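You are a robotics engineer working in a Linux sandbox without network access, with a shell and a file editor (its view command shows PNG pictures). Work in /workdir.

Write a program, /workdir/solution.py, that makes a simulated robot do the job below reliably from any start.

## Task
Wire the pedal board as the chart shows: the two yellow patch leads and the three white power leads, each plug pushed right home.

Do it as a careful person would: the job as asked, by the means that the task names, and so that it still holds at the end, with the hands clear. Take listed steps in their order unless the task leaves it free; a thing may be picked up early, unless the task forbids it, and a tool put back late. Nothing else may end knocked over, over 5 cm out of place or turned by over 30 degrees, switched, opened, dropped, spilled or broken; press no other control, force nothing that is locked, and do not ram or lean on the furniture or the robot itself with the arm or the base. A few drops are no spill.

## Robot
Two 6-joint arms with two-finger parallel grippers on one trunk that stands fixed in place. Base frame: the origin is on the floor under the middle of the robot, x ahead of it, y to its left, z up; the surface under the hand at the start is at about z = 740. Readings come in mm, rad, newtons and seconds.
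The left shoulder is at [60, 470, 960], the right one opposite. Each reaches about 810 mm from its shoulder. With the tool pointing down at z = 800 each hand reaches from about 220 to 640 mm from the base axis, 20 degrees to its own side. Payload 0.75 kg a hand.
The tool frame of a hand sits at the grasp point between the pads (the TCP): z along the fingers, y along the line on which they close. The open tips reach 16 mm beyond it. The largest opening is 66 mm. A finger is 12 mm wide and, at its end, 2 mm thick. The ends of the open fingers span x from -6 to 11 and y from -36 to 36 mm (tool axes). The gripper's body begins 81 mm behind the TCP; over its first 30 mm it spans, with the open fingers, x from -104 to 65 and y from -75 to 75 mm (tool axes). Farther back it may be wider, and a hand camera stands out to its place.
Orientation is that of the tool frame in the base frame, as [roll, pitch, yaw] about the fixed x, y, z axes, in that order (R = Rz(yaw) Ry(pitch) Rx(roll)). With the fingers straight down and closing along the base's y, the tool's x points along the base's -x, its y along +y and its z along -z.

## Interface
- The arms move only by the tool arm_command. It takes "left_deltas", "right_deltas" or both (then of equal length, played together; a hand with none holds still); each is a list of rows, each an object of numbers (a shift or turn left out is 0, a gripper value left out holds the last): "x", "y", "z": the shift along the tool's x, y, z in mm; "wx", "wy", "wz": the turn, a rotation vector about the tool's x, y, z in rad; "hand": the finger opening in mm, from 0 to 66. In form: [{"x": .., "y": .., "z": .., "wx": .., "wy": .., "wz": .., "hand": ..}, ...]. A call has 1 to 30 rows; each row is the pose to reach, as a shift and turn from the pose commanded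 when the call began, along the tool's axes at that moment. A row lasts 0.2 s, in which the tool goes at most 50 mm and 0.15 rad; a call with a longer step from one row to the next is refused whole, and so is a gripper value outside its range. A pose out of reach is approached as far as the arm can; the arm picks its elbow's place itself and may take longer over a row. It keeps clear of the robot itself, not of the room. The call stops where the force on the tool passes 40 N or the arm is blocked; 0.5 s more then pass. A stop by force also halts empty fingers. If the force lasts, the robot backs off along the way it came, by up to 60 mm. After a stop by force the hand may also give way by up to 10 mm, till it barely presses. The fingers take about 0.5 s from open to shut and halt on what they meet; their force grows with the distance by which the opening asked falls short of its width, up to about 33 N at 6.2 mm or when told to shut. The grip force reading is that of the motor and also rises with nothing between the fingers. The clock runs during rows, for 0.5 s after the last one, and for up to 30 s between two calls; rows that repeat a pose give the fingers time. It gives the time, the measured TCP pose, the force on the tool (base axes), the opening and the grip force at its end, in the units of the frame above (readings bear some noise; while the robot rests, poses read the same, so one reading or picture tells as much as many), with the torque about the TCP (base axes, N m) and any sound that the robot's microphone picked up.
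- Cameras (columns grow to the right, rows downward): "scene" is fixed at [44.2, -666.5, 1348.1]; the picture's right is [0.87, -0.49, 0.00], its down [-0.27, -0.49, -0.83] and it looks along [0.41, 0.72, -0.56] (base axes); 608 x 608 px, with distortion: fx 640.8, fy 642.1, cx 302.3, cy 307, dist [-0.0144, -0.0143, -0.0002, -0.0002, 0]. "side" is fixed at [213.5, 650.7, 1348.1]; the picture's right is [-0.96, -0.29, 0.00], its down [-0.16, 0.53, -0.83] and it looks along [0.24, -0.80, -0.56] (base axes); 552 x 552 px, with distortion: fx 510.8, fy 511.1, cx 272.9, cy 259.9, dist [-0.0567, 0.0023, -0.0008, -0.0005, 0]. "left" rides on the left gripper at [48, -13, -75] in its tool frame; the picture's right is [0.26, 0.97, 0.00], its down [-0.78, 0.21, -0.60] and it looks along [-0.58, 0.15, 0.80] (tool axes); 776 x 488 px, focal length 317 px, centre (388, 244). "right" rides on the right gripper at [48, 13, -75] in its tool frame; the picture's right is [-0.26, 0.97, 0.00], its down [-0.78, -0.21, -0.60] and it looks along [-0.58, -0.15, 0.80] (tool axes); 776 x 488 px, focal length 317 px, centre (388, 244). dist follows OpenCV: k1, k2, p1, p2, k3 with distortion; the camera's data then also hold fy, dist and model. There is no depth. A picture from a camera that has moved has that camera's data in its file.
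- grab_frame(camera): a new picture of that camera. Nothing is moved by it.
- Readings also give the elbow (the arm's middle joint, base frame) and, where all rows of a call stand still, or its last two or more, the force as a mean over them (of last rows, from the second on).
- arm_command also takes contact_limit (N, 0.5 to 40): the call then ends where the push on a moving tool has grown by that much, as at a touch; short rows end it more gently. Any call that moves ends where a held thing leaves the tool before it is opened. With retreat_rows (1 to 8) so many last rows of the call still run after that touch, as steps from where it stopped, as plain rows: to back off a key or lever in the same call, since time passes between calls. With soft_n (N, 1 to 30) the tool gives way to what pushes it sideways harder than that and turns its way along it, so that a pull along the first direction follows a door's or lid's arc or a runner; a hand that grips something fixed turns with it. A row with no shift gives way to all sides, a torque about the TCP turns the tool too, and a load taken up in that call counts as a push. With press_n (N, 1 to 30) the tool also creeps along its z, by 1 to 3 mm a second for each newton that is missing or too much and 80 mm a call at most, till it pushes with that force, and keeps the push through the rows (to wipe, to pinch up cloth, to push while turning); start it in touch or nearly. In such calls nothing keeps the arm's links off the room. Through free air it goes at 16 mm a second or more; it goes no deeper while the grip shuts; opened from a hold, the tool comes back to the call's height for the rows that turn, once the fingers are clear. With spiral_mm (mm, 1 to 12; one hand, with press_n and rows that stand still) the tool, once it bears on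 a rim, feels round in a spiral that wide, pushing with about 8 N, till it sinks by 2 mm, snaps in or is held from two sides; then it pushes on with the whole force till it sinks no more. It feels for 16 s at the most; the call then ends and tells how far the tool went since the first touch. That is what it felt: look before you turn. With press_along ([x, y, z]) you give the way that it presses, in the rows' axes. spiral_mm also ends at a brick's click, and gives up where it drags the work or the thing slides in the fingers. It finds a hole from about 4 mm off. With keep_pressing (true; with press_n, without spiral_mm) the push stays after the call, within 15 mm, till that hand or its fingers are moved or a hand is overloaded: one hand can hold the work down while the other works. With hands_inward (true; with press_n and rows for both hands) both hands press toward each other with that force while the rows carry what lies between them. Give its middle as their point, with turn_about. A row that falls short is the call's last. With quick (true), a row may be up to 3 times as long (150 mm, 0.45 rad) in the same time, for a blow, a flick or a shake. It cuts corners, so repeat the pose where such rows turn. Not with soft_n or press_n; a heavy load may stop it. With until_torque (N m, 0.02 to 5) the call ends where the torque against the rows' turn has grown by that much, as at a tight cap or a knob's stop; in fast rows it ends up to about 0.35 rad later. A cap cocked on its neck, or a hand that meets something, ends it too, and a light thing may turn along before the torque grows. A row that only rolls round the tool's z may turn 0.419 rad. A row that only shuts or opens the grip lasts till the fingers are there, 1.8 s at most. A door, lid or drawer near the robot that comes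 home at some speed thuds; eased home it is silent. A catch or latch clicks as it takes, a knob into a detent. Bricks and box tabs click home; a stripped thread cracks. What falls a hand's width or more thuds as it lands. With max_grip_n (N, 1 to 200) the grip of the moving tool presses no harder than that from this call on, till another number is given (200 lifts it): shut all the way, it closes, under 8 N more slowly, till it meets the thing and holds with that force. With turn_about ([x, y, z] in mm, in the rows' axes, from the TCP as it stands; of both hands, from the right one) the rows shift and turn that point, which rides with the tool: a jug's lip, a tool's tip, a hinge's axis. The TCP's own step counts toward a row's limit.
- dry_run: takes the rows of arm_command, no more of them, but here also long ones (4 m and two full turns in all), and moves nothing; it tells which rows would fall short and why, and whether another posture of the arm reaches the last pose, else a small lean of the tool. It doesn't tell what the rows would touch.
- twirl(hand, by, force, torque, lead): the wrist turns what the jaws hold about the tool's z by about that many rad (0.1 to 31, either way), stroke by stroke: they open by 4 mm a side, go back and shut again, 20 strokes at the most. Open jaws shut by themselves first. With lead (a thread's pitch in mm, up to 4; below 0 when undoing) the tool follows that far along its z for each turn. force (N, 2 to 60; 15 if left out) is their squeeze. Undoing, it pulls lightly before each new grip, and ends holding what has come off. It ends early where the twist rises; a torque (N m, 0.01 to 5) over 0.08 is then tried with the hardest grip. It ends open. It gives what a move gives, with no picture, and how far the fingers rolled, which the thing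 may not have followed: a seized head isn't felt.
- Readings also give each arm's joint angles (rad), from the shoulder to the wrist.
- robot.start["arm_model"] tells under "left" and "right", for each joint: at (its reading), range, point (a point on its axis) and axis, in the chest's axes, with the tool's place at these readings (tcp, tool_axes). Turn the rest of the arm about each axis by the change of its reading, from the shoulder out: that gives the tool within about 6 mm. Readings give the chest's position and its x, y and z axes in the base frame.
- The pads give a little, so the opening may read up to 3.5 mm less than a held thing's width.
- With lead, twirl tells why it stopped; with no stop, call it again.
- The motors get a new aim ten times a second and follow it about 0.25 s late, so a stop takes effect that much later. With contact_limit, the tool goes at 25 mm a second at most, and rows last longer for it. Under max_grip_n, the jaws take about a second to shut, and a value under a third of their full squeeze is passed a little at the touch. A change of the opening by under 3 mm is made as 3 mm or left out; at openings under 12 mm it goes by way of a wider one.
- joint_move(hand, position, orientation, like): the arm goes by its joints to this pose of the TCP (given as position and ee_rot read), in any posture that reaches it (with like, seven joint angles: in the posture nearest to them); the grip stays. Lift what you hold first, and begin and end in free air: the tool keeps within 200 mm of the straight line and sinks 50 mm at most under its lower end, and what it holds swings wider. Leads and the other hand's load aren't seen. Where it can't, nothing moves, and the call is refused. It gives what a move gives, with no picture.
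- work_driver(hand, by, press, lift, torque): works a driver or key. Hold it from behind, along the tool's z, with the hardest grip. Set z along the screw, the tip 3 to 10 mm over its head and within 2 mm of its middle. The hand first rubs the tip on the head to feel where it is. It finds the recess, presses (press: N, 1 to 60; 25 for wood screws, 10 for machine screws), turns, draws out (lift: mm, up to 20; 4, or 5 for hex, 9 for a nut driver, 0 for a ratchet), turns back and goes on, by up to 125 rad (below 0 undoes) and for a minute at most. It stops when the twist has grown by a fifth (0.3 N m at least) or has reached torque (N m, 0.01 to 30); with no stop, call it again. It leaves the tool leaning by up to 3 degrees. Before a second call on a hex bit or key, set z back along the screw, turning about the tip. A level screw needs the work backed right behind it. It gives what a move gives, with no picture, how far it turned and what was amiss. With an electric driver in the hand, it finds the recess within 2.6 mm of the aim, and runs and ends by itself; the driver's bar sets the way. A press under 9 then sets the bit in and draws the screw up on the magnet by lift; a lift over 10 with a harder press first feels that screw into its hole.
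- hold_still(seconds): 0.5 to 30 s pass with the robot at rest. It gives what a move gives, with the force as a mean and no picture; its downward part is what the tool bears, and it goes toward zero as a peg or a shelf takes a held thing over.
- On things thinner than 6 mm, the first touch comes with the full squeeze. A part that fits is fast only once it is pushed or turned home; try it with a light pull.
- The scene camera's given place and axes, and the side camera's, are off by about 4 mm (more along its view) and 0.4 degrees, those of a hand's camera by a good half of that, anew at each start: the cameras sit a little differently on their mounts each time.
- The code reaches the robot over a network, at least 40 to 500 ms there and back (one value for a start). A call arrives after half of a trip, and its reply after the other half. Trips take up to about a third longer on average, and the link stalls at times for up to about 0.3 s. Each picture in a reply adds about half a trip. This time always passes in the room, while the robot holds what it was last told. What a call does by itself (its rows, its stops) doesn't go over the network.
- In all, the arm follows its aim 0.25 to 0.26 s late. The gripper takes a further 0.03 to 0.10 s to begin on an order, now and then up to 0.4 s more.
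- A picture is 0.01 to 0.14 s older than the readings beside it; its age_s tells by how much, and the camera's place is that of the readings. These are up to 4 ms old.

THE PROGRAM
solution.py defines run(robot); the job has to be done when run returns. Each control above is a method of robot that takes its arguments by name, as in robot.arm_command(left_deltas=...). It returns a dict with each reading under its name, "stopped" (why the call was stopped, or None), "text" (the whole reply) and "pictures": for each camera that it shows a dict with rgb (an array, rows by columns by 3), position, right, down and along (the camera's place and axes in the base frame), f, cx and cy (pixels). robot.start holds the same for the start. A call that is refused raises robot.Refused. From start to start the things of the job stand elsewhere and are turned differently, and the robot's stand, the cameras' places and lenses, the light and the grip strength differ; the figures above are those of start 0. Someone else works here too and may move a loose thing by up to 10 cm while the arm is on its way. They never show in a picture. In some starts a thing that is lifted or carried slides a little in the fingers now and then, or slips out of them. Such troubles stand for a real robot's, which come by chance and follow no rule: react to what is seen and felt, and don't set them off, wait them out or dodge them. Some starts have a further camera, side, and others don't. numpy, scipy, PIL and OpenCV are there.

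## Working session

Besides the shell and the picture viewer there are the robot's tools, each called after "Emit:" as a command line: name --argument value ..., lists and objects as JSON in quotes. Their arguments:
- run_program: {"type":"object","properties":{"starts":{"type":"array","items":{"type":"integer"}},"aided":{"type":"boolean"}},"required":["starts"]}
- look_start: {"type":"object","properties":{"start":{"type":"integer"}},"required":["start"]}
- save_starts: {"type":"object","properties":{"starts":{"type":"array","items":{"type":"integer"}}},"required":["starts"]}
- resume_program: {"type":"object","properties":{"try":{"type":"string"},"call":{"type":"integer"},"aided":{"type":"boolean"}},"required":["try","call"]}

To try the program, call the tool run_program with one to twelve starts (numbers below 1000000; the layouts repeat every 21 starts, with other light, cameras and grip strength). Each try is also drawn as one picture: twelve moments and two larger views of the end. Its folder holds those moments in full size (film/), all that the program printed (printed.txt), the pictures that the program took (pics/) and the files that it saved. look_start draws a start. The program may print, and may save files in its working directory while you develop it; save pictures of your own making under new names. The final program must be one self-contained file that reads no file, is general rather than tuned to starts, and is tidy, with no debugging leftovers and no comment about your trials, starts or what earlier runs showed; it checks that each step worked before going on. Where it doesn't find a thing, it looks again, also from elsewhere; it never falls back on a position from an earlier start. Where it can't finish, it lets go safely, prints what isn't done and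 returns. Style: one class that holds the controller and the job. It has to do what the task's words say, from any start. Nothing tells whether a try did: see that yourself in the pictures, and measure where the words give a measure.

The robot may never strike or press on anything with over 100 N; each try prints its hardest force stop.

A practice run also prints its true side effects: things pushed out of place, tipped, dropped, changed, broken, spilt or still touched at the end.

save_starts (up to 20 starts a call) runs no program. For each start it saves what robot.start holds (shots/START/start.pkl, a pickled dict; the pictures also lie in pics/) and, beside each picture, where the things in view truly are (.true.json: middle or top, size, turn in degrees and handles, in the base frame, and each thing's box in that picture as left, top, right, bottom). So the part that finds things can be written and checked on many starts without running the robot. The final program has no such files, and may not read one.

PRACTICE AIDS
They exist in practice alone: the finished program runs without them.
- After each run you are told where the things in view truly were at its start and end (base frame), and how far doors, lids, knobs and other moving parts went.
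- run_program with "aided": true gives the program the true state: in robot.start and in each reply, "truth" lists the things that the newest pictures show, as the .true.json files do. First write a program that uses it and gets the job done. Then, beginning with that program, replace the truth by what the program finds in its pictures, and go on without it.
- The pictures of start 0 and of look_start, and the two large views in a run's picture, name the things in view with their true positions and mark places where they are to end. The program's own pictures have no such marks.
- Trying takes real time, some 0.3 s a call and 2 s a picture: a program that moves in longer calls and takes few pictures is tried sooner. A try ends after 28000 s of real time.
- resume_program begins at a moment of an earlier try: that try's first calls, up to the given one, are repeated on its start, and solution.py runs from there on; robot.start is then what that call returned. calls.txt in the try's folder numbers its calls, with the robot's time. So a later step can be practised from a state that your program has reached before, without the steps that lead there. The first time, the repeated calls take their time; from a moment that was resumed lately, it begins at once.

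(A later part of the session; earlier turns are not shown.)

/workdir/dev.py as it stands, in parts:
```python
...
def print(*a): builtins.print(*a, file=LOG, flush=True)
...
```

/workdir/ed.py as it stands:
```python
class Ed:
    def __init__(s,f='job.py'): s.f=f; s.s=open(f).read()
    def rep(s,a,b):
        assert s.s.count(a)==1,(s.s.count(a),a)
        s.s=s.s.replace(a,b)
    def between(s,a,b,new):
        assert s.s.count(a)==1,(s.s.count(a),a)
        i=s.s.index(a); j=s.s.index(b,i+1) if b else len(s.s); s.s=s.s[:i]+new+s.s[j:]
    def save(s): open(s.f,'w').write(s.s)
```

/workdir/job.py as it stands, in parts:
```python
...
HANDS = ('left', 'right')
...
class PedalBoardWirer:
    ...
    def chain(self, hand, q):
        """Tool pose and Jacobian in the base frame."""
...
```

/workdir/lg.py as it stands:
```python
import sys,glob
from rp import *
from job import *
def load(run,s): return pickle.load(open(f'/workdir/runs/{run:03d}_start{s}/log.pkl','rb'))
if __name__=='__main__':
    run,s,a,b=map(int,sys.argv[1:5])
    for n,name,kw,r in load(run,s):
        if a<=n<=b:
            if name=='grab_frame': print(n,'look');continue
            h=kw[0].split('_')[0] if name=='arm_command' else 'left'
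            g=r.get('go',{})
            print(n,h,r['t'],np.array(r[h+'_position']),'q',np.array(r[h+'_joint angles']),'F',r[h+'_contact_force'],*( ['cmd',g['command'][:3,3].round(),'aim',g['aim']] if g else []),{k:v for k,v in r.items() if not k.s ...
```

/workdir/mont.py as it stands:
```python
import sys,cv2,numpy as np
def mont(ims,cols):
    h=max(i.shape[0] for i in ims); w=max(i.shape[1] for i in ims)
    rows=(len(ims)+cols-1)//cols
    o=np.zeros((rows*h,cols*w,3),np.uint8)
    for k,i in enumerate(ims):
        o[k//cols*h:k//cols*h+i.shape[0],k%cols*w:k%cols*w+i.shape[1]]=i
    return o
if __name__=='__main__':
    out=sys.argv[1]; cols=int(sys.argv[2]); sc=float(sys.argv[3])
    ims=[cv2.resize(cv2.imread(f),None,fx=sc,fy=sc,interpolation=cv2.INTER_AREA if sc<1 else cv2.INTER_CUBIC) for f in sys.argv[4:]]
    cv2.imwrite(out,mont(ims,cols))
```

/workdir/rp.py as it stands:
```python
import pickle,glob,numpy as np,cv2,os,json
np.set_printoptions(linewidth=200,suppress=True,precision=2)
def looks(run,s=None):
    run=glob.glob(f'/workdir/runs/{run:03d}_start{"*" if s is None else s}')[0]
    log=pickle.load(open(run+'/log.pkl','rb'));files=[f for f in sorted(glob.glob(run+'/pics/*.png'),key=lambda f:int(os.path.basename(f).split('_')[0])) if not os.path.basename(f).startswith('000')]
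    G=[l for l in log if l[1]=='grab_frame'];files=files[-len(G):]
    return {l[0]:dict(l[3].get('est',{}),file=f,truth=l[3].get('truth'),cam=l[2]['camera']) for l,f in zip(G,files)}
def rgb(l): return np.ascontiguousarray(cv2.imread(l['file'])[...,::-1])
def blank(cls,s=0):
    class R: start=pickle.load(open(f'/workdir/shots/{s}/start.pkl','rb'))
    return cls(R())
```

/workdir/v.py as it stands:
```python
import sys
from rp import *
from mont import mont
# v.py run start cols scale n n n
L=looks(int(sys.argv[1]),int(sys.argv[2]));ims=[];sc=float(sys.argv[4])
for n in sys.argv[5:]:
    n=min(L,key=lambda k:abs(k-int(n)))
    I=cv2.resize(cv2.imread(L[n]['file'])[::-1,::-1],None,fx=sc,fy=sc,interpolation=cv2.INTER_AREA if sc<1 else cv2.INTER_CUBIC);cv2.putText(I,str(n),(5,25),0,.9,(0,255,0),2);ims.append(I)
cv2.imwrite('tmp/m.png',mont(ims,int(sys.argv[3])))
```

```bash
cd /workdir; python3 - <<'E'
from ed import Ed
e=Ed()
e.rep("ROUNDING = {'white': (1.1, 1.1), 'yellow': (1.1, 1.1)}","ROUNDING = {'white': (.7, .4), 'yellow': (1., .5)}")
e.rep("BODY = {'white': 27.2, 'yellow': 26.8}","BODY = {'white': 25.9, 'yellow': 26.3}")
e.save()
E
cat > a11.py <<'E'
from lg import *
j=blank(PedalBoardWirer)
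for n,name,kw,r in load(20,9):
    if n in (47,49): print([(k,v) for k,v in r.items() if 'out of' in k or 'allow' in k])
np.set_printoptions(precision=1)
for s,last in ((0,999),(19,267),(9,46)):
  G=[r['go'] for n,name,kw,r in load(20,s) if 'go' in r and n<last]
  for h in HANDS:
    g=[x for x in G if x['hand']==h]
    if len(g)<15: continue
    print(s,h,len(g))
    for k in range(6):
        X=[];Y=[]
        for x in g:
            if abs(x['q'][k]-x['q0'][k])<.006 or x['way'][k]==0: continue
            q=x['q'];T,J=j.chain(h,q)
            # gravity levers
            ru=np.sin(q[1]+.197);rf=np.sin(q[1]+q[2]);gz=J[2,k]/1000
            X.append([1,x['way'][k],gz,x['way'][k]*abs(gz)] if k in (1,2,3,4) else [1,x['way'][k]]);Y.append((x['aim'][k]-q[k])*1000)
        X=np.array(X);Y=np.array(Y);w=np.ones(len(Y))
        for it in range(10):
            c=np.linalg.lstsq(X*w[:,None],Y*w,rcond=None)[0];res=Y-X@c;w=1/np.sqrt(1+(res/2)**2)
        c2=[np.median(Y[X[:,1]==sg]) for sg in (-1,1)];r2=Y-np.where(X[:,1]>0,c2[1],c2[0])
        print('   j',k,len(Y),'two-level',np.array(c2),'mad',np.median(abs(r2)).round(1),np.percentile(abs(r2),90).round(1),'| model',c,'mad',np.median(abs(res)).round(1),np.percentile(abs(res),90).round(1))
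    M=np.array([x['miss'] for x in g]);print('   miss median',np.median(abs(M[:,:3]),0),'p90',np.percentile(abs(M[:,:3]),90,axis=0))
E
python3 a11.py
```

```text
[('left hand out of reach, approached as far as the arm can', "row 8 (row 8: the arm can't take that pose from this posture; short by 8.0 mm and 0.07 rad)"), ("left joints allow a turn about the tool's z of", [3.665, -2.793])]
[('left hand out of reach, approached as far as the arm can', "row 1 (row 1: the arm can't take that pose from this posture; short by 5.0 mm and 0.087 rad)"), ("left joints allow a turn about the tool's z of", [3.84, -2.618])]
0 left 41
   j 0 22 two-level [-3.2  1.9] mad 1.4 4.4 | model [-0.7  2.3] mad 1.3 4.5
   j 1 36 two-level [-32.5  -5.2] mad 2.5 13.4 | model [ 9.5 12.2 59.   4.8] mad 1.3 9.6
   j 2 32 two-level [-12.5  -2.5] mad 2.3 6.8 | model [-16.4  -0.8 -31.2  20.5] mad 2.2 7.1
   j 3 30 two-level [-6.2  3. ] mad 3.5 7.4 | model [ 1.8  1.8 73.5  2.7] mad 1.8 9.5
   j 4 32 two-level [-0.9  4.1] mad 1.7 7.1 | model [  1.4   2.2 -29.6 -23.3] mad 1.7 7.5
   j 5 39 two-level [-5.3  3. ] mad 4.0 8.9 | model [-2.2  3.9] mad 3.6 9.7
   miss median [0.6 0.6 1.2] p90 [2.1 2.2 8.3]
0 right 80
   j 0 36 two-level [-3.   0.9] mad 1.2 3.1 | model [-1.  2.] mad 1.2 3.1
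   j 1 68 two-level [-30.3  -4.9] mad 2.9 10.0 | model [ 8.  -2.  49.6 29.6] mad 1.9 6.3
   j 2 65 two-level [-14.3  -1.3] mad 3.5 9.4 | model [-12.2   0.2 -16.5  20.2] mad 2.8 10.8
   j 3 67 two-level [-4.9  0.9] mad 4.0 7.9 | model [ 3.1 -1.2 78.2 54.4] mad 2.9 9.2
   j 4 58 two-level [-2.8  3.3] mad 2.5 8.1 | model [ -0.3   3.9  16.5 -15.5] mad 2.5 7.9
   j 5 76 two-level [-6.5  0.9] mad 3.9 11.9 | model [-2.5  3.7] mad 4.0 11.9
   miss median [0.7 0.8 1. ] p90 [1.7 2.1 5.6]
19 left 64
   j 0 31 two-level [-2.3 -0.3] mad 1.2 3.0 | model [-1.1  1.2] mad 1.0 3.0
   j 1 48 two-level [-31.1  -4.4] mad 2.2 5.5 | model [ 0.2  7.6 38.7 13.6] mad 1.5 5.3
   j 2 43 two-level [-15.3  -4.5] mad 2.5 7.0 | model [-6.6 -2.7  9.5 27.8] mad 2.6 6.5
   j 3 52 two-level [-1.8  1. ] mad 3.6 11.7 | model [  1.2   3.3  33.9 -27.1] mad 3.8 11.8
   j 4 41 two-level [-2.2  3.4] mad 1.9 5.4 | model [  0.1   2.9   3.1 -10.4] mad 1.8 5.5
   j 5 54 two-level [-6.9 -1.4] mad 6.1 14.1 | model [-4.4  2.4] mad 6.1 14.0
   miss median [0.7 1.  1.1] p90 [1.9 2.2 4.3]
19 right 44
   j 0 19 two-level [-1.3  2.1] mad 1.3 3.5 | model [0.4 1.7] mad 1.3 3.5
   j 1 33 two-level [-34.5  -5.8] mad 3.2 8.4 | model [20.2 -0.  73.8 27.4] mad 1.6 4.7
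   j 2 36 two-level [-16.4  -5.8] mad 2.6 9.6 | model [-26.2  13.1 -48.3 -25.3] mad 2.2 9.9
   j 3 39 two-level [-8.   2.5] mad 3.0 10.0 | model [ 0.3  0.5 35.3 56.3] mad 2.7 10.1
   j 4 28 two-level [0.1 2.1] mad 2.7 5.6 | model [  1.7   2.7  55.1 -84.4] mad 2.2 5.5
   j 5 43 two-level [-5.   5.1] mad 3.9 10.8 | model [-0.2  5.1] mad 4.1 11.1
   miss median [1.  0.7 1.9] p90 [2.  2.5 7.4]
9 left 19
   j 0 10 two-level [-3.7  1.9] mad 0.7 2.0 | model [-1.   2.7] mad 1.0 1.8
   j 1 17 two-level [-19.1  -2.4] mad 0.7 3.2 | model [ 4.2  2.5 43.4 19.8] mad 0.6 1.4
   j 2 14 two-level [-15.6  -1.2] mad 1.3 4.6 | model [-2.  -3.4 20.8 37.1] mad 1.4 3.2
   j 3 19 two-level [-2.1  0.2] mad 3.8 10.6 | model [-0.5  0.1 66.9 72.2] mad 3.5 10.9
   j 4 15 two-level [-1.7  5.1] mad 1.1 3.4 | model [ 1.4  3.6 10.2 -0.5] mad 1.2 3.6
   j 5 18 two-level [-0.4  3.7] mad 5.1 9.5 | model [2.1 2.7] mad 4.5 9.7
   miss median [0.8 0.5 0.9] p90 [2.6 1.3 5.4]
```

```bash
cd /workdir; sed -n '/WIRE 11 /,/WIRE 53/p' runs/020_start19/log.txt | cut -c1-150;  sed -n '/WIRE 45 /,/PUSH True snap False/p' runs/020_start0/log.txt | cut -c1-150; python3 v.py 20 19 3 .66 199 201 208 231 238 240
```

```text
WIRE 11 CHORUS OUT -105.0 real 54
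 PICK 11 right tilt 40 at [-67 -111 15]
    look 13 right m=8 tcp [-82.7 -119.0 21.3] corr [2.5 -0.0 -0.2] [-6 -5 -8] board [-7.0 20.8 4.2] 8.1
     fit yellow [-65.9 -110.8 -39.7] [14.0 1.1] 1.0
    look 15 right m=3 tcp [-84.5 -115.8 -10.7] corr [0.1 -0.2 0.1] [-0 1 -1] board [-7.2 20.7 3.7] 7.9
     fit yellow [-66.8 -110.9 -39.5] [13.8 0.0] 1.0
   picked -0.6 18 [-84.8 -115.9 -29.0]  F [-4.3 -4.4 6.2] w 12.6 32.8
    look 20 right m=8 tcp [-65.2 -109.1 33.5] corr [0.4 0.4 0.5] [2 0 -0] board [-7.6 20.3 3.4] 7.3
     fit yellow [19.5 0.1 -9.4] [-0.2 1.8] 0.75
    look 22 right m=3 tcp [-59.7 -106.5 6.6] corr [0.3 0.2 0.5] [1 -0 0] board [-8.0 19.8 3.5] 6.7
     fit yellow [20.1 -0.1 -9.3] [-0.3 2.7] 0.77
      at   25 [-0.7 -0.6 -2.2] [-0.2 -0.1] F [-2.4 -3.5 1.2] w 12.6 32.6
      F  4 26 [2.4 -1.2 -1.4] [-0.3 0.2] F [-4.5 -0.5 1.6] w 12.6 32.7
      F  7 27 [2.7 -1.2 -1.4] [-0.3 0.2] F [-10.8 -2.5 4.4] w 12.6 33.3
      F 10 28 [2.7 -1.2 -1.3] [-0.2 0.1] F [-13.8 -3.2 4.4] w 12.6 32.7
      F  0 29 [2.4 -0.6 -1.0] [-0.3 -0.0] F [-4.8 -5.2 1.7] w 12.6 33.0
 PUSH False snap False n 4 max 10 roll 0 q [0.94 0.83 1.31 -0.72 0.73 1.47] 29 [2.4 -0.6 -1.0] [-0.3 -0.0] F [-4.8 -5.2 1.7] w 12.6 33.0
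    look 32 right m=3 tcp [-61.3 -107.3 -1.0] corr [0.2 -0.1 0.1] [0 -0 -0] board [-8.0 19.8 3.5] 6.6
     fit yellow [20.2 -0.0 -9.3] [-0.1 2.7] 0.75
      at   35 [1.3 -0.2 1.9] [-0.2 0.2] F [-3.2 -5.1 0.8] w 12.6 33.3
      F  4 36 [3.3 -1.1 1.6] [0.0 0.1] F [-2.9 0.2 0.5] w 12.6 33.0
      F  7 37 [7.1 -0.8 1.0] [0.5 0.1] F [-5.5 0.5 -1.9] w 12.6 32.9
      F 10 38 [12.0 -1.2 0.7] [0.3 0.1] F [-10.4 -3.3 -0.9] w 12.6 32.8
      F 10 39 [15.7 -1.1 0.5] [0.1 0.0] F [-11.9 -3.2 0.9] w 12.6 32.7
      F 10 40 [17.7 -1.1 0.3] [-0.1 -0.2] F [-16.8 -6.6 2.9] w 12.6 32.8
      F 13 41 [18.8 -1.4 0.2] [-0.4 -0.2] F [-18.1 -5.5 2.6] w 12.6 33.5
      F 16 42 [19.3 -1.5 0.1] [-0.6 -0.2] F [-20.8 -2.3 2.8] w 12.6 33.2
      F 19 43 [20.1 -1.5 -0.1] [-0.6 -0.2] F [-22.5 -3.9 3.1] w 12.6 33.1
      F 22 44 [22.2 -1.3 -0.2] [-0.5 -0.2] F [-26.5 -7.6 2.4] w 12.6 32.8
      F 22 45 [29.1 -1.3 0.0] [-0.0 0.2] F [-14.4 1.7 -3.8] w 12.6 32.8
      F 22 SNAP 46 [32.0 -1.6 -0.5] [-0.1 -0.1] F [-24.3 -6.2 0.2] w 12.6 32.9
      F 18 SNAP 47 [32.1 -1.6 -0.6] [-0.3 -0.1] F [-25.6 -5.9 2.9] w 12.6 32.9
      F  0 SNAP 48 [31.3 -0.6 0.1] [-0.5 0.2] F [-1.0 -1.5 3.2] w 12.6 32.6
 PUSH True snap True n 13 max 22 roll 0 q [0.90 0.88 1.20 -0.68 0.75 1.38] 48 [31.3 -0.6 0.1] [-0.5 0.2] F [-1.0 -1.5 3.2] w 12.6 32.6
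    look 49 right m=7 tcp [-18.4 -105.0 10.5] corr [0.1 0.2 0.3] [-2 -1 5] board [-7.8 19.3 3.8] 3.2
     fit yellow [19.4 -0.0 -9.3] [-0.4 2.7] 0.68
 HOME 51 gap 0.2
    look 53 right m=12 tcp [-108.4 -160.3 138.5] corr [-0.5 0.4 -0.0] [1 1 -2] board [-7.9 19.1 3.9] 4.6
     seen y[-38 -174 347]1.00/198 | gaps y-105:-0.3
  loose y[-38 -174 347]>-155 y[-99 83 343]>155 y[-113 37 343]>-25 w[-28 -1 -5]>25 w[-33 -49 354]>-65 w[-75 -207 8]>65 w[-68 -255 8]>-195 w[-75 207 -3]
WIRE 53 DELAY IN -155.0 real 189
WIRE 45 CHORUS OUT -105.0 real 163
 PICK 45 right tilt 50 at [-45 -66 20]
    look 47 right m=14 tcp [-64.1 -73.2 27.3] corr [-0.2 -0.5 -0.2] [-3 -1 2] board [-3.2 -73.5 3.0] -3.1
     fit yellow [-44.2 -66.2 -39.2] [20.8 0.9] 0.86
    look 49 right m=3 tcp [-62.8 -72.7 -8.7] corr [0.1 -0.2 0.2] [1 1 -1] board [-3.3 -73.5 2.7] -3.4
     fit yellow [-44.2 -66.0 -39.2] [20.8 0.2] 1.0
   picked 0.6 52 [-62.2 -72.3 -28.8]  F [-1.5 -0.8 1.9] w 12.3 32.8
    look 54 right m=11 tcp [-64.6 -103.6 39.4] corr [0.1 0.1 0.3] [1 -0 -0] board [-3.2 -73.4 2.7] -3.4
     fit yellow [16.9 0.3 -9.9] [-0.5 -0.8] 0.68
    look 56 right m=5 tcp [-57.0 -106.7 7.9] corr [0.2 -0.1 0.1] [0 0 -0] board [-3.3 -73.5 2.7] -3.6
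     fit yellow [17.3 0.1 -9.8] [-0.4 0.1] 0.61
      at   59 [-0.2 0.6 -0.7] [0.1 -0.1] F [-1.8 -1.5 1.8] w 12.2 33.1
      F  4 60 [1.9 -0.8 0.4] [-0.4 0.2] F [-2.4 -0.5 -0.5] w 12.2 32.8
      F  7 61 [2.3 -0.7 0.1] [0.3 0.2] F [-3.6 1.2 -0.1] w 12.2 33.6
      F 10 62 [3.6 -0.8 -0.2] [0.2 0.2] F [-4.6 2.6 -2.6] w 12.2 33.1
      F 13 63 [9.0 -0.5 2.8] [0.3 0.4] F [-9.9 1.1 -0.3] w 12.3 33.0
      F 13 64 [12.5 -0.3 2.6] [0.2 0.1] F [-12.1 -0.1 -0.1] w 12.3 32.8
      F 13 65 [16.4 -0.1 2.5] [0.1 0.1] F [-13.8 -0.6 0.3] w 12.3 32.9
      F 13 66 [16.7 -0.1 2.3] [0.0 0.1] F [-15.2 -2.4 2.5] w 12.3 33.3
      F 16 67 [18.0 -0.1 2.1] [-0.0 0.0] F [-16.1 -0.4 1.3] w 12.3 32.9
      F 19 68 [18.7 -0.4 1.7] [-0.1 -0.0] F [-19.9 0.2 0.4] w 12.3 33.2
      F 22 69 [21.0 -0.2 1.9] [-0.1 -0.0] F [-17.5 1.1 -0.8] w 12.3 33.4
      F 22 70 [23.0 -0.2 1.7] [-0.0 -0.1] F [-18.2 1.5 -1.1] w 12.3 32.8
      F 25 71 [25.3 -0.1 1.9] [0.1 -0.0] F [-18.2 4.0 -1.9] w 12.3 33.1
      F 25 SNAP 72 [29.1 -0.3 1.8] [0.2 -0.0] F [-15.9 5.5 -3.4] w 12.3 33.3
      F 18 SNAP 73 [29.7 -0.1 1.5] [-0.1 -0.0] F [-22.8 -2.7 3.3] w 12.3 33.0
      F  0 SNAP 74 [29.4 -0.3 1.6] [-0.3 -0.1] F [-7.6 -5.2 4.6] w 12.3 33.0
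 PUSH True snap True n 15 max 25 roll 0 q [0.84 0.71 1.69 -1.46 0.61 2.03] 74 [29.4 -0.3 1.6] [-0.3 -0.1] F [-7.6 -5.2 4.6] w 12.3 33.0
    look 75 right m=7 tcp [-18.1 -105.2 11.9] corr [-0.3 0.1 0.4] [1 -1 0] board [-2.9 -73.4 2.9] -3.7
     fit yellow [16.6 0.3 -11.5] [-0.5 -1.5] 0.73
      at   75 [28.5 0.0 -0.4] [-0.3 -1.5] F [-7.6 -5.2 4.6] w 12.3 33.0
      F 13 76 [28.8 0.1 -0.5] [-0.8 -0.6] F [-20.1 -3.6 3.9] w 12.3 32.9
      F 16 77 [29.0 0.2 -0.5] [-0.8 -0.4] F [-23.7 -5.1 7.4] w 12.3 32.4
      F 19 78 [29.1 0.1 -0.6] [-0.8 -0.3] F [-25.7 -3.1 6.6] w 12.3 32.6
      F 22 79 [29.5 0.2 -0.6] [-0.7 -0.3] F [-27.8 -1.6 4.7] w 12.3 33.0
      F 25 80 [29.8 0.1 -0.5] [-0.6 -0.1] F [-30.3 -4.4 5.3] w 12.3 32.5
      F 25 81 [30.2 0.4 -0.4] [-0.5 -0.1] F [-30.1 -3.3 5.5] w 12.3 33.2
      F 25 82 [30.4 0.4 -0.3] [-0.5 -0.1] F [-29.2 -3.6 5.6] w 12.3 33.0
      F  0 83 [30.3 0.2 -0.1] [-0.7 -0.1] F [-11.4 -7.2 8.7] w 12.3 33.1
 PUSH True snap False n 8 max 25 roll 0 q [0.84 0.72 1.69 -1.51 0.63 2.09] 83 [30.3 0.2 -0.1] [-0.7 -0.1] F [-11.4 -7.2 8.7] w 12.3 33.1
```

View /workdir/tmp/m.png

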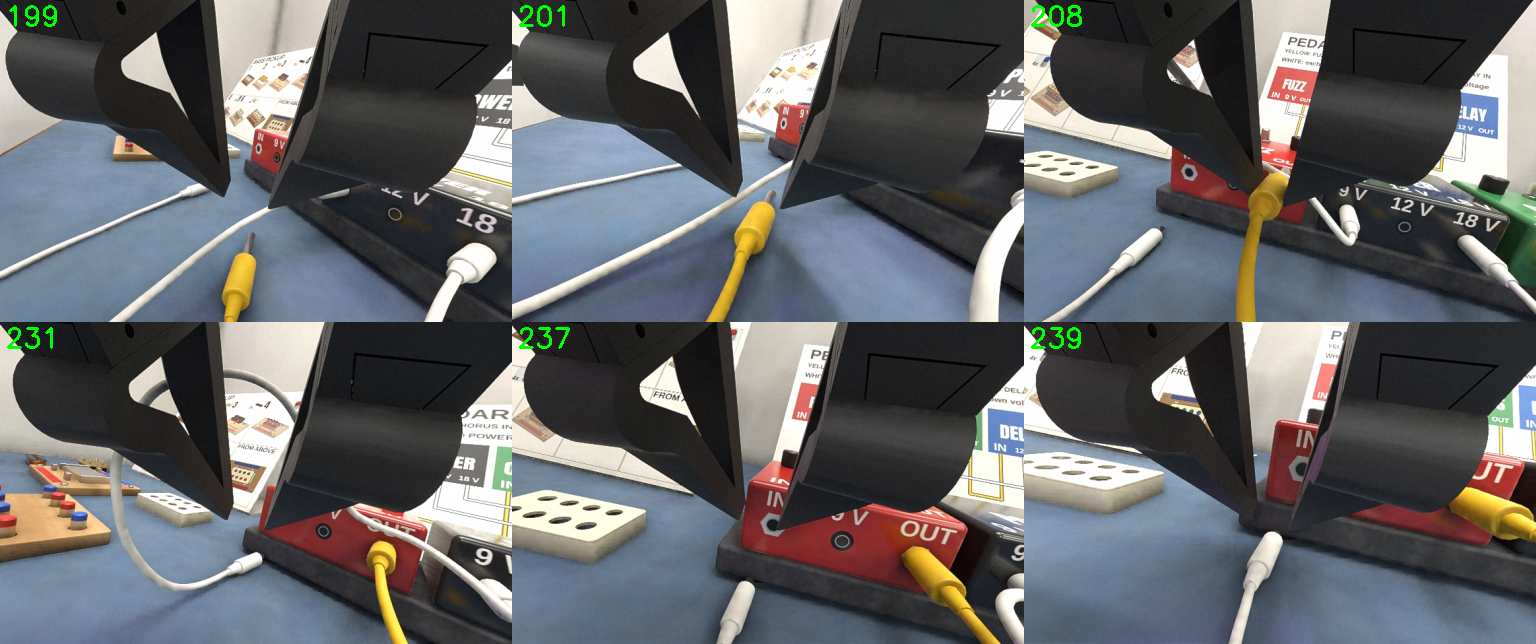

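```bash
cd /workdir && wc -l job.py dev.py && sed -n 1,420p job.py
```

```text
 1017 job.py
  103 dev.py
 1120 total
"""Wires the pedal board: finds the leads with the hand cameras and pushes every plug home."""
from functools import lru_cache
from itertools import permutations
from types import SimpleNamespace

import cv2
import numpy as np
from numpy.linalg import inv, norm
from scipy.optimize import linear_sum_assignment
from scipy.spatial.transform import Rotation

HANDS = ('left', 'right')
SIDE = {'left': 1, 'right': -1}
JOINTS = [0, 1, 3, 4, 5, 6]
EX, EY, EZ = np.eye(3)
STIFFNESS = np.array([65, 400, 330, 100, 150, 30.])  # N m a rad
UPPER_ARM, FOREARM, WRIST, CRANK = 305.9, 300., 200., .1974

# Board frame: origin in the middle of the row of sockets, x into the board, y left, z up (mm).
TOP, TABLE = 24.6, -46.0
BOXES = {'FUZZ': (195, 38.5, (200, 45, 40), ('IN', '9 V', 'OUT')),
         'POWER': (65, 58, (50, 50, 52), ('9 V', '12 V', '18 V')),
         'CHORUS': (-65, 65, (60, 150, 70), ('IN', '18 V', 'OUT')),
         'DELAY': (-195, 51, (45, 90, 185), ('IN', '12 V', 'OUT'))}
LABELS = {'IN': (11.5, 1.23, .1), '9 V': (18.3, 1.23, -.2), 'OUT': (26.1, 1.045, .4),
          '12 V': (25.3, 1.045, .2), '18 V': (25.3, 1.045, .2)}
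SCALE = 3.0
GRIPPER = np.array([[x, y * side, z, 1] for x, y, z in ((-104, 75, -81), (65, 75, -81), (65, 75, -111), (22, 45, -40),
                                                        (-20, 45, -40), (0, 15, 16)) for side in (-1, 1)])
VIEWS = [(-110, 200), (-110, 70), (-110, -70), (-110, -200), (-70, -270), (-70, -135), (-70, 0), (-70, 135),
         (-70, 270), (-200, 160), (-200, 0), (-200, -160)]
TILTS = np.radians([0, 10, 20, 30, 40, 50])
ROLLS = np.radians([0, 10, 20, 30])
WIRING = {'yellow': [('FUZZ OUT', 'CHORUS IN'), ('CHORUS OUT', 'DELAY IN')],
          'white': [('FUZZ 9 V', 'POWER 9 V'), ('POWER 12 V', 'DELAY 12 V'), ('POWER 18 V', 'CHORUS 18 V')]}
SOCKETS = {f'{name} {label}': box[0] + 40. - 40 * k for name, box in BOXES.items() for k, label in enumerate(box[3])}

# Plug frame: origin in the middle of the body's front face, x toward the tip.
BODY = {'white': 25.9, 'yellow': 26.3}
ROUNDING = {'white': (.7, .4), 'yellow': (1., .5)}
RADIUS = {'white': 5.5, 'yellow': 7.0}
TIP = {'white': 9.0, 'yellow': 30.0}
SLEEVE_END, CABLE = 41., 335.
RELAY = 4.
STILL = 3.
FLUSH = .7
PROBE = {'white': 13, 'yellow': 10}

# Layout of the estimated state: board pose, then for each arm the lasting and the passing
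# errors of its joint readings and the error of its camera mount.
BOARD = np.arange(4)
LASTING = {'left': np.arange(4, 10), 'right': np.arange(22, 28)}
PASSING = {h: i + 6 for h, i in LASTING.items()}
MOUNT = {h: i + 12 for h, i in LASTING.items()}


def frame(turn=np.eye(3), place=(0, 0, 0)):
    pose = np.eye(4)
    pose[:3, :3], pose[:3, 3] = turn, place
    return pose


def rot(vector):
    return cv2.Rodrigues(np.asarray(vector, float))[0]


def twist(start, end):
    """Shift and rotation vector from one pose to another, in the axes that both are given in."""
    return np.r_[end[:3, 3] - start[:3, 3], Rotation.from_matrix(end[:3, :3] @ start[:3, :3].T).as_rotvec()]


def moved(pose, step):
    return frame(rot(step[3:]) @ pose[:3, :3], pose[:3, 3] + step[:3])


def unit(vectors):
    return vectors / (norm(vectors, axis=-1, keepdims=True) + 1e-9)


def shifted(pose, x=0., y=0., z=0.):
    return frame(pose[:3, :3], pose[:3, 3] + [x, y, z])


class Setback(Exception):
    """A step did not work; it may be tried again."""


class Unfinished(Exception):
    """The job cannot go on."""


class PedalBoardWirer:
    def __init__(self, robot):
        self.robot = robot
        self.chest = frame(place=robot.start['chest position'])
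        self.landmarks = self.draw_landmarks()
        self.state = np.zeros(40)
        spread = np.r_[300, 300, 5, .3, np.tile(np.r_[[.02] * 3, [.04] * 3, [.001] * 6, [2] * 3, [.005] * 3], 2)]
        self.cov = np.diag(spread ** 2)
        self.plugs, self.arms, self.snapped = [], {}, False
        for hand in HANDS:
            model = {k: np.array(v, float) for k, v in robot.start['arm_model'][hand].items()}
            self.arms[hand] = arm = SimpleNamespace(
                axes=unit(model['axis'][JOINTS]), points=model['point'][JOINTS], zero=model['at'][JOINTS],
                limits=model['range'][JOINTS].T,
                tool=frame(Rotation.from_matrix(model['tool_axes'].T).as_matrix(), model['tcp']),
                hold=None, tilt=0., roll=0., sighted=False,
                lag=np.array([[-2.5, -20, -5, -5, -3, -5], [2.5, 6, 7, 5, 3, 5]]) / 1000)
        self.note(robot.start)
        for hand, arm in self.arms.items():
            arm.command, arm.aim = self.read_pose(hand), arm.q
            arm.mount = inv(arm.command) @ self.given_pose(robot.start['pictures'][hand])

    # ---------------------------------------------------------------- kinematics

    def note(self, reading):
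        """Keep a reply; the finely read position sharpens the coarsely read joint angles."""
        self.reading = reading
        self.snapped |= 'snap' in str(reading.get('heard'))
        for hand, arm in self.arms.items():
            q = np.array(reading[hand + '_joint angles'])[JOINTS]
            pose, jac = self.chain(hand, q)
            arm.q = q + jac[:3].T @ np.linalg.solve(jac[:3] @ jac[:3].T + 4e3 * np.eye(3),
                                                    reading[hand + '_position'] - pose[:3, 3])

    def read_pose(self, hand):
        turn = Rotation.from_euler('xyz', self.reading[hand + '_ee_rot']).as_matrix()
        return frame(turn, self.reading[hand + '_position'])

    @staticmethod
    def given_pose(picture):
        axes = np.array([picture['right'], picture['down'], picture['along']]).T
        return frame(Rotation.from_matrix(axes).as_matrix(), picture['position'])

    def chain(self, hand, q):
        """Tool pose and Jacobian in the base frame."""
        arm, pose, axes, points = self.arms[hand], self.chest, [], []
        for axis, point, angle in zip(arm.axes, arm.points, q - arm.zero):
            axes.append(pose[:3, :3] @ axis)
            points.append(pose[:3, :3] @ point + pose[:3, 3])
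            turn = rot(axis * angle)
            pose = pose @ frame(turn, point - turn @ point)
        pose = pose @ arm.tool
        return pose, np.c_[np.cross(axes, pose[:3, 3] - np.array(points)), axes].T

    def inverse(self, hand, pose, q):
        weight = np.r_[1, 1, 1, 200, 200, 200]
        for _ in range(30):
            here, jac = self.chain(hand, q)
            miss, jac = twist(here, pose) * weight, jac * weight[:, None]
            if norm(miss) < .03:
                break
            step = np.linalg.solve(jac.T @ jac + 30 * np.eye(6), jac.T @ miss)
            q = np.clip(q + step / max(1, abs(step).max() / .4), *self.arms[hand].limits)
        return q, norm(miss)

    def posture(self, hand, pose):
        """Joint angles, elbow up, for this pose of the base frame; None if it is too far off."""
        reach = pose[:3, 3] - WRIST * pose[:3, 2] - self.chest[:3, 3] - self.arms[hand].points[1]
        far, side = norm(reach), SIDE[hand]
        if far > UPPER_ARM + FOREARM - 1:
            return None
        swing, slope = np.arctan2(reach[1], reach[0]), np.arccos(reach[2] / far)
        upper = slope - np.arccos((UPPER_ARM ** 2 + far ** 2 - FOREARM ** 2) / (2 * UPPER_ARM * far)) - CRANK
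        fore = slope + np.arccos((FOREARM ** 2 + far ** 2 - UPPER_ARM ** 2) / (2 * FOREARM * far))
        wrist = (rot(swing * EZ) @ rot(fore * EY)).T @ pose[:3, :3]
        roll, spin = np.arctan2(wrist[1, 2], wrist[0, 2]), np.arctan2(wrist[2, 1], -wrist[2, 0])
        spin += 2 * np.pi * round((swing - np.arctan2(-pose[0, 1], pose[1, 1]) - roll - spin) / (2 * np.pi))
        return np.array([-side * swing, upper, fore - upper, -side * roll, np.arccos(wrist[2, 2]), -side * spin])

    def board(self, state=None):
        state = self.state if state is None else state
        return frame(rot(state[3] * EZ), state[:3] + [530, 40, 786])

    def tool(self, hand, state=None):
        """Best estimate of the true tool pose in the board frame."""
        state = self.state if state is None else state
        q = self.arms[hand].q + state[LASTING[hand]] + state[PASSING[hand]]
        return inv(self.board(state)) @ self.chain(hand, q)[0]

    def mount(self, hand, state=None):
        return moved(self.arms[hand].mount, (self.state if state is None else state)[MOUNT[hand]])

    def camera(self, hand, state=None):
        return self.tool(hand, state) @ self.mount(hand, state)

    @staticmethod
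    def posed(place, tilt):
        """Tool pose with the fingers leaning forward by tilt from straight down (rad)."""
        return frame(rot(-tilt * EY) @ np.diag([-1., 1, -1]), place)

    # ---------------------------------------------------------------- motion

    def play(self, hand, poses, opening=None):
        """Command these poses of the base frame in turn; False if the robot stopped short."""
        arm, path = self.arms[hand], []
        for last, pose in zip([arm.command] + poses, poses):
            step = twist(last, pose)
            count = int(max(norm(step[:3]) / 48, norm(step[3:]) / .14)) + 1
            path += [moved(last, step * (k + 1) / count) for k in range(count)]
        for first in range(0, len(path), 30):
            rows = []
            for pose in path[first:first + 30]:
                step = twist(np.eye(4), inv(arm.command) @ pose)
                rows.append(dict(zip(('x', 'y', 'z', 'wx', 'wy', 'wz'), map(float, step))))
                if opening is not None:
                    rows[-1]['hand'] = float(opening)
            before = arm.q
            self.note(self.robot.arm_command(**{hand + '_deltas': rows}))
            self.age(hand, abs(arm.q - before))
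            arm.command = pose
            if self.reading['stopped']:
                arm.command, arm.aim = self.read_pose(hand), arm.q
                return False
        return True

    def anchor(self, hand):
        """Command an absolute pose, so that the relative commands start from a known one."""
        arm = self.arms[hand]
        arm.command = self.posed(self.read_pose(hand)[:3, 3] + 15 * EZ, 0)
        self.note(self.robot.joint_move(hand=hand, position=list(map(float, arm.command[:3, 3])),
                                        orientation=[np.pi, 0, np.pi], like=list(self.reading[hand + '_joint angles'])))
        arm.aim = self.inverse(hand, arm.command, arm.q)[0]

    def age(self, hand, travel):
        """Widen the estimate after a move."""
        lasting, passing = LASTING[hand], PASSING[hand]
        keep = np.exp(-travel / .05) * .9
        self.state[passing] *= keep
        self.cov[passing] *= keep[:, None]
        self.cov[:, passing] *= keep
        self.cov[passing, passing] += .0007 ** 2 * (1 - keep ** 2)
        self.cov[lasting, lasting] += .002 ** 2 * travel

    def go(self, hand, *goals, opening=None, stride=25., insist=False):
        """Move the true tool in straight lines through these poses of the board frame."""
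        arm = self.arms[hand]
        error = self.state[LASTING[hand]] + self.state[PASSING[hand]]
        q = held = start = arm.q
        here, poses, aim, way = self.tool(hand), [], arm.aim, np.zeros(6)
        for goal in goals:
            step = twist(here, goal)
            count = int(max(norm(step[:3]) / stride, norm(step[3:]) / min(.1, stride / 200))) + 1
            for k in range(1, count + 1):
                q = self.inverse(hand, self.board() @ moved(here, step * k / count), q + error)[0] - error
                due = abs(q - held) > .0012
                way = np.where(due, np.sign(q - held), way)
                held = np.where(due, q, held)
                aim = np.where(way != 0, q + np.where(way > 0, arm.lag[1], arm.lag[0]), aim)
                poses.append(self.chain(hand, aim)[0])
            here = goal
        arm.aim = aim
        if not self.play(hand, poses + poses[-1:], opening):
            raise Setback(self.reading['stopped'])
        lag = self.inverse(hand, arm.command, arm.q)[0] - arm.q
        arm.way = way
        for j in np.flatnonzero((insist | (abs(arm.q - start) > .004)) & (way != 0)):
            side = int(way[j] > 0)
            arm.lag[side, j] += .4 * np.clip(lag[j] - arm.lag[side, j], -.008, .008)

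    def grip(self, hand, opening, rows=2):
        self.play(hand, [self.arms[hand].command] * rows, opening)
        return self.reading[hand + '_grip_width']

    # ---------------------------------------------------------------- estimation

    @staticmethod
    def project(camera, points, lens=np.array([317.2, 387.5, 243.5])):
        seen = (points - camera[:3, 3]) @ camera[:3, :3]
        return lens[0] * seen[..., :2] / np.maximum(seen[..., 2:], 1) + lens[1:]

    @staticmethod
    def refine(misses, prior, cov, guess, free, sigma, gate):
        """Robust iterated Kalman update; misses(x) has a row (px) for each measured point."""
        x, info = guess.copy(), inv(cov)
        for k in range(9):
            miss = misses(x)
            if k % 3 == 0:
                jac = np.zeros(miss.shape + x.shape)
                for i in free:
                    jac[..., i] = (misses(x + 1e-5 * np.eye(len(x))[i]) - miss) / 1e-5
            weight = 1 / (sigma * (1 + (norm(miss, axis=1) / max(.8, gate * .6 ** k)) ** 2)) ** 2
            weighted = (jac * weight[:, None, None]).reshape(-1, len(x)).T
            normal = weighted @ jac.reshape(-1, len(x)) + info
            x = x - np.linalg.solve(normal, weighted @ miss.ravel() + info @ (x - prior))
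        cov = inv(normal)
        return x, (cov + cov.T) / 2, norm(misses(x), axis=1)

    # ---------------------------------------------------------------- seeing the board

    @staticmethod
    def draw_word(text, width, height, stroke):
        parts = []
        for letter in text:
            glyph = np.zeros((120, 140), np.uint8)
            cv2.putText(glyph, letter, (15, 100), cv2.FONT_HERSHEY_SIMPLEX, 3.2, 255, stroke, cv2.LINE_AA)
            if letter == '1':
                cv2.line(glyph, (33, 98), (68, 98), 255, stroke - 2)
            x, y, w, h = cv2.boundingRect(glyph)
            parts.append(cv2.resize(glyph[y:y + h, x:x + w], (w, 80)) if w else np.zeros((80, 20), np.uint8))
            parts.append(np.zeros((80, 9), np.uint8))
        size = round(width * SCALE), round(height * SCALE)
        word = cv2.resize(np.hstack(parts[:-1]), size, interpolation=cv2.INTER_AREA)
        return np.pad(word, int(2 * SCALE)).astype(np.float32)

    @staticmethod
    def draw_socket(jack, on_colour):
        size = int(19 * SCALE)
        y, x = (np.mgrid[:size * 4, :size * 4] + .5) / 4 / SCALE - size / SCALE / 2
        r = np.hypot(x, y)
        if jack:
            face = (np.maximum(abs(y), abs(y) / 2 + abs(x) * .866) < 6.85) * (r > 3.7) - .1 * (r < 3.7)
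        else:
            face = (abs(r - 3.65) < .35) - .1 * on_colour * (r < 6.2)
        return cv2.resize(face.astype(np.float32) * 255, (size, size), interpolation=cv2.INTER_AREA)

    def draw_landmarks(self):
        """The print on the boxes as (middle, direction of the print's down, picture)."""
        marks = []
        for name, (middle, width, _, labels) in BOXES.items():
            marks.append((np.array([36.3, middle - .3, TOP]), -EX, self.draw_word(name, width, 20.8, 25)))
            for k, label in enumerate(labels):
                y, (width, grown, shift) = middle + 40 - 40 * k, LABELS[label]
                on_top = self.draw_word(label, width * grown, 8.7 * grown + .4, 12)
                marks += [(np.array([10.7, y - shift, TOP]), -EX, on_top),
                          (np.array([0, y - shift, 15.8]), -EZ, self.draw_word(label, width, 8.7, 12)),
                          (y * EY, -EZ, self.draw_socket('V' not in label, name != 'POWER'))]
        return marks

    @staticmethod
    def rectify(image, camera, middle, right, down, size, scale, lens=np.array([317.2, 387.5, 243.5])):
        """Square-on view of a patch of a plane, at scale px a mm."""
        matrix = np.array([[lens[0], 0, lens[1]], [0, lens[0], lens[2]], [0, 0, 1]])
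        corner = middle - (right * (size[0] - 1) + down * (size[1] - 1)) / 2 / scale
        warp = matrix @ camera[:3, :3].T @ np.c_[right / scale, down / scale, corner - camera[:3, 3]]
        return cv2.warpPerspective(image, warp, size, flags=cv2.INTER_LINEAR | cv2.WARP_INVERSE_MAP)

    @staticmethod
    def peak(before, at, after):
        return np.clip((before - after) / 2 / np.minimum(before - 2 * at + after, -1e-9), -1, 1)

    def match_landmarks(self, grey, camera, reach):
        """Rows of x, y, z, column, row for the landmarks found within reach (mm) of their expected place."""
        found, pad = [], int(reach * SCALE)
        for middle, down, template in self.landmarks:
            h, w = template.shape
            half = np.array([[1, 1], [1, -1], [-1, 1], [-1, -1]]) * [w / SCALE / 2 - 1, h / SCALE / 2 - 1]
            corners = self.project(camera, middle + half @ np.array([EY, down]))
            sight = camera[:3, 3] - middle
            facing = np.cross(EY, down) @ unit(sight)
            if facing < .2 or (corners < 0).any() or (corners >= grey.shape[::-1]).any():
                continue
            patch = self.rectify(grey, camera, middle, -EY, down, (w + 2 * pad, h + 2 * pad), SCALE)
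            blur = .7 * norm(sight) / 317.2 * SCALE
            soft = cv2.GaussianBlur(template, (0, 0), blur, sigmaY=blur / max(facing, .3))
            score = cv2.matchTemplate(patch, soft, cv2.TM_CCOEFF_NORMED)
            _, best, _, (x, y) = cv2.minMaxLoc(score)
            if best > .6 and 0 < x < 2 * pad and 0 < y < 2 * pad and patch[y:y + h, x:x + w].std() > 3:
                dx, dy = x + self.peak(*score[y, x - 1:x + 2]) - pad, y + self.peak(*score[y - 1:y + 2, x]) - pad
                found.append(np.r_[middle, self.project(camera, middle + (dy * down - dx * EY) / SCALE)])
        return np.array(found)

    def track(self, hand, rgb, reaches, guess):
        """Fit the state to the print on the boxes; gives the number of good matches, state and covariance."""
        grey, free = rgb.min(2).astype(np.float32), np.r_[BOARD, LASTING[hand], PASSING[hand], MOUNT[hand]]
        for reach in reaches:
            found = self.match_landmarks(grey, self.camera(hand, guess), reach)
            if len(found) < 2:
                return 0, self.state, self.cov
            guess, cov, miss = self.refine(lambda x: self.project(self.camera(hand, x), found[:, :3]) - found[:, 3:],
                                           self.state, self.cov, guess, free, .35, 3 * reach)
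        return int((miss < 1).sum()), guess, cov

    def draw_box(self, name, scale):
        middle, _, colour, _ = BOXES[name]
        top = np.full((int(62 * SCALE), int(130 * SCALE), 3), 45, np.float32)
        top[:, int(7 * SCALE):int(123 * SCALE)] = colour
        for place, _, word in self.landmarks:
            if place[2] == TOP and abs(place[1] - middle) < 60:
                h, w = word.shape
                row, column = int((62 - place[0]) * SCALE - h / 2), int((middle - place[1] + 65) * SCALE - w / 2)
                patch = top[row:row + h, column:column + w]
                patch += (235 - patch) * word[..., None] / 255
        small = cv2.resize(top, None, fx=scale / SCALE, fy=scale / SCALE, interpolation=cv2.INTER_AREA)
        return cv2.GaussianBlur(small, (0, 0), 1)

    def search_board(self, hand, rgb):
        """Look for the tops of the boxes anywhere on the table and track the likeliest places."""
        scale, size, middle, places = .5, (500, 200), np.array([570, 0, 786 + TOP]), []
        camera, image = self.board() @ self.camera(hand), cv2.GaussianBlur(rgb, (0, 0), 1).astype(np.float32)
        boxes = {name: self.draw_box(name, scale) for name in BOXES}
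        for yaw in np.radians(np.arange(-20, 21, 5)):
            turn = rot(yaw * EZ)
            view = self.rectify(image, camera, middle, -turn @ EY, -turn @ EX, size, scale)
            for name, box in boxes.items():
                _, score, _, (x, y) = cv2.minMaxLoc(cv2.matchTemplate(view, box, cv2.TM_CCOEFF_NORMED))
                offset = np.array([y + (box.shape[0] - size[1]) / 2, x + (box.shape[1] - size[0]) / 2, 0]) / scale
                origin = middle - turn @ (offset + [31, BOXES[name][0], TOP])
                places.append((score, np.r_[origin - [530, 40, 786], yaw, self.state[4:]]))
        best = 0, self.state, self.cov
        for _, guess in sorted(places, key=lambda place: -place[0])[:5]:
            best = max(best, self.track(hand, rgb, (10, 6, 3, 2), guess), key=lambda fit: fit[0])
            if best[0] >= 14:
                break
        return best

    def doubt_board(self, shift):
        self.cov[BOARD, BOARD] += np.array([shift, shift, 0, shift / 200]) ** 2

    def find_board(self, hand, rgb):
        """Search the whole picture for the board, which may have been moved."""
        before, cov, arm = self.board(), self.cov.copy(), self.arms[hand]
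        if arm.sighted:
            self.doubt_board(60)
        count, state, spread = self.search_board(hand, rgb)
        if count < 7:
            self.cov = cov
            return False
        self.state, self.cov, arm.sighted = state, spread, True
        change = inv(self.board()) @ before
```

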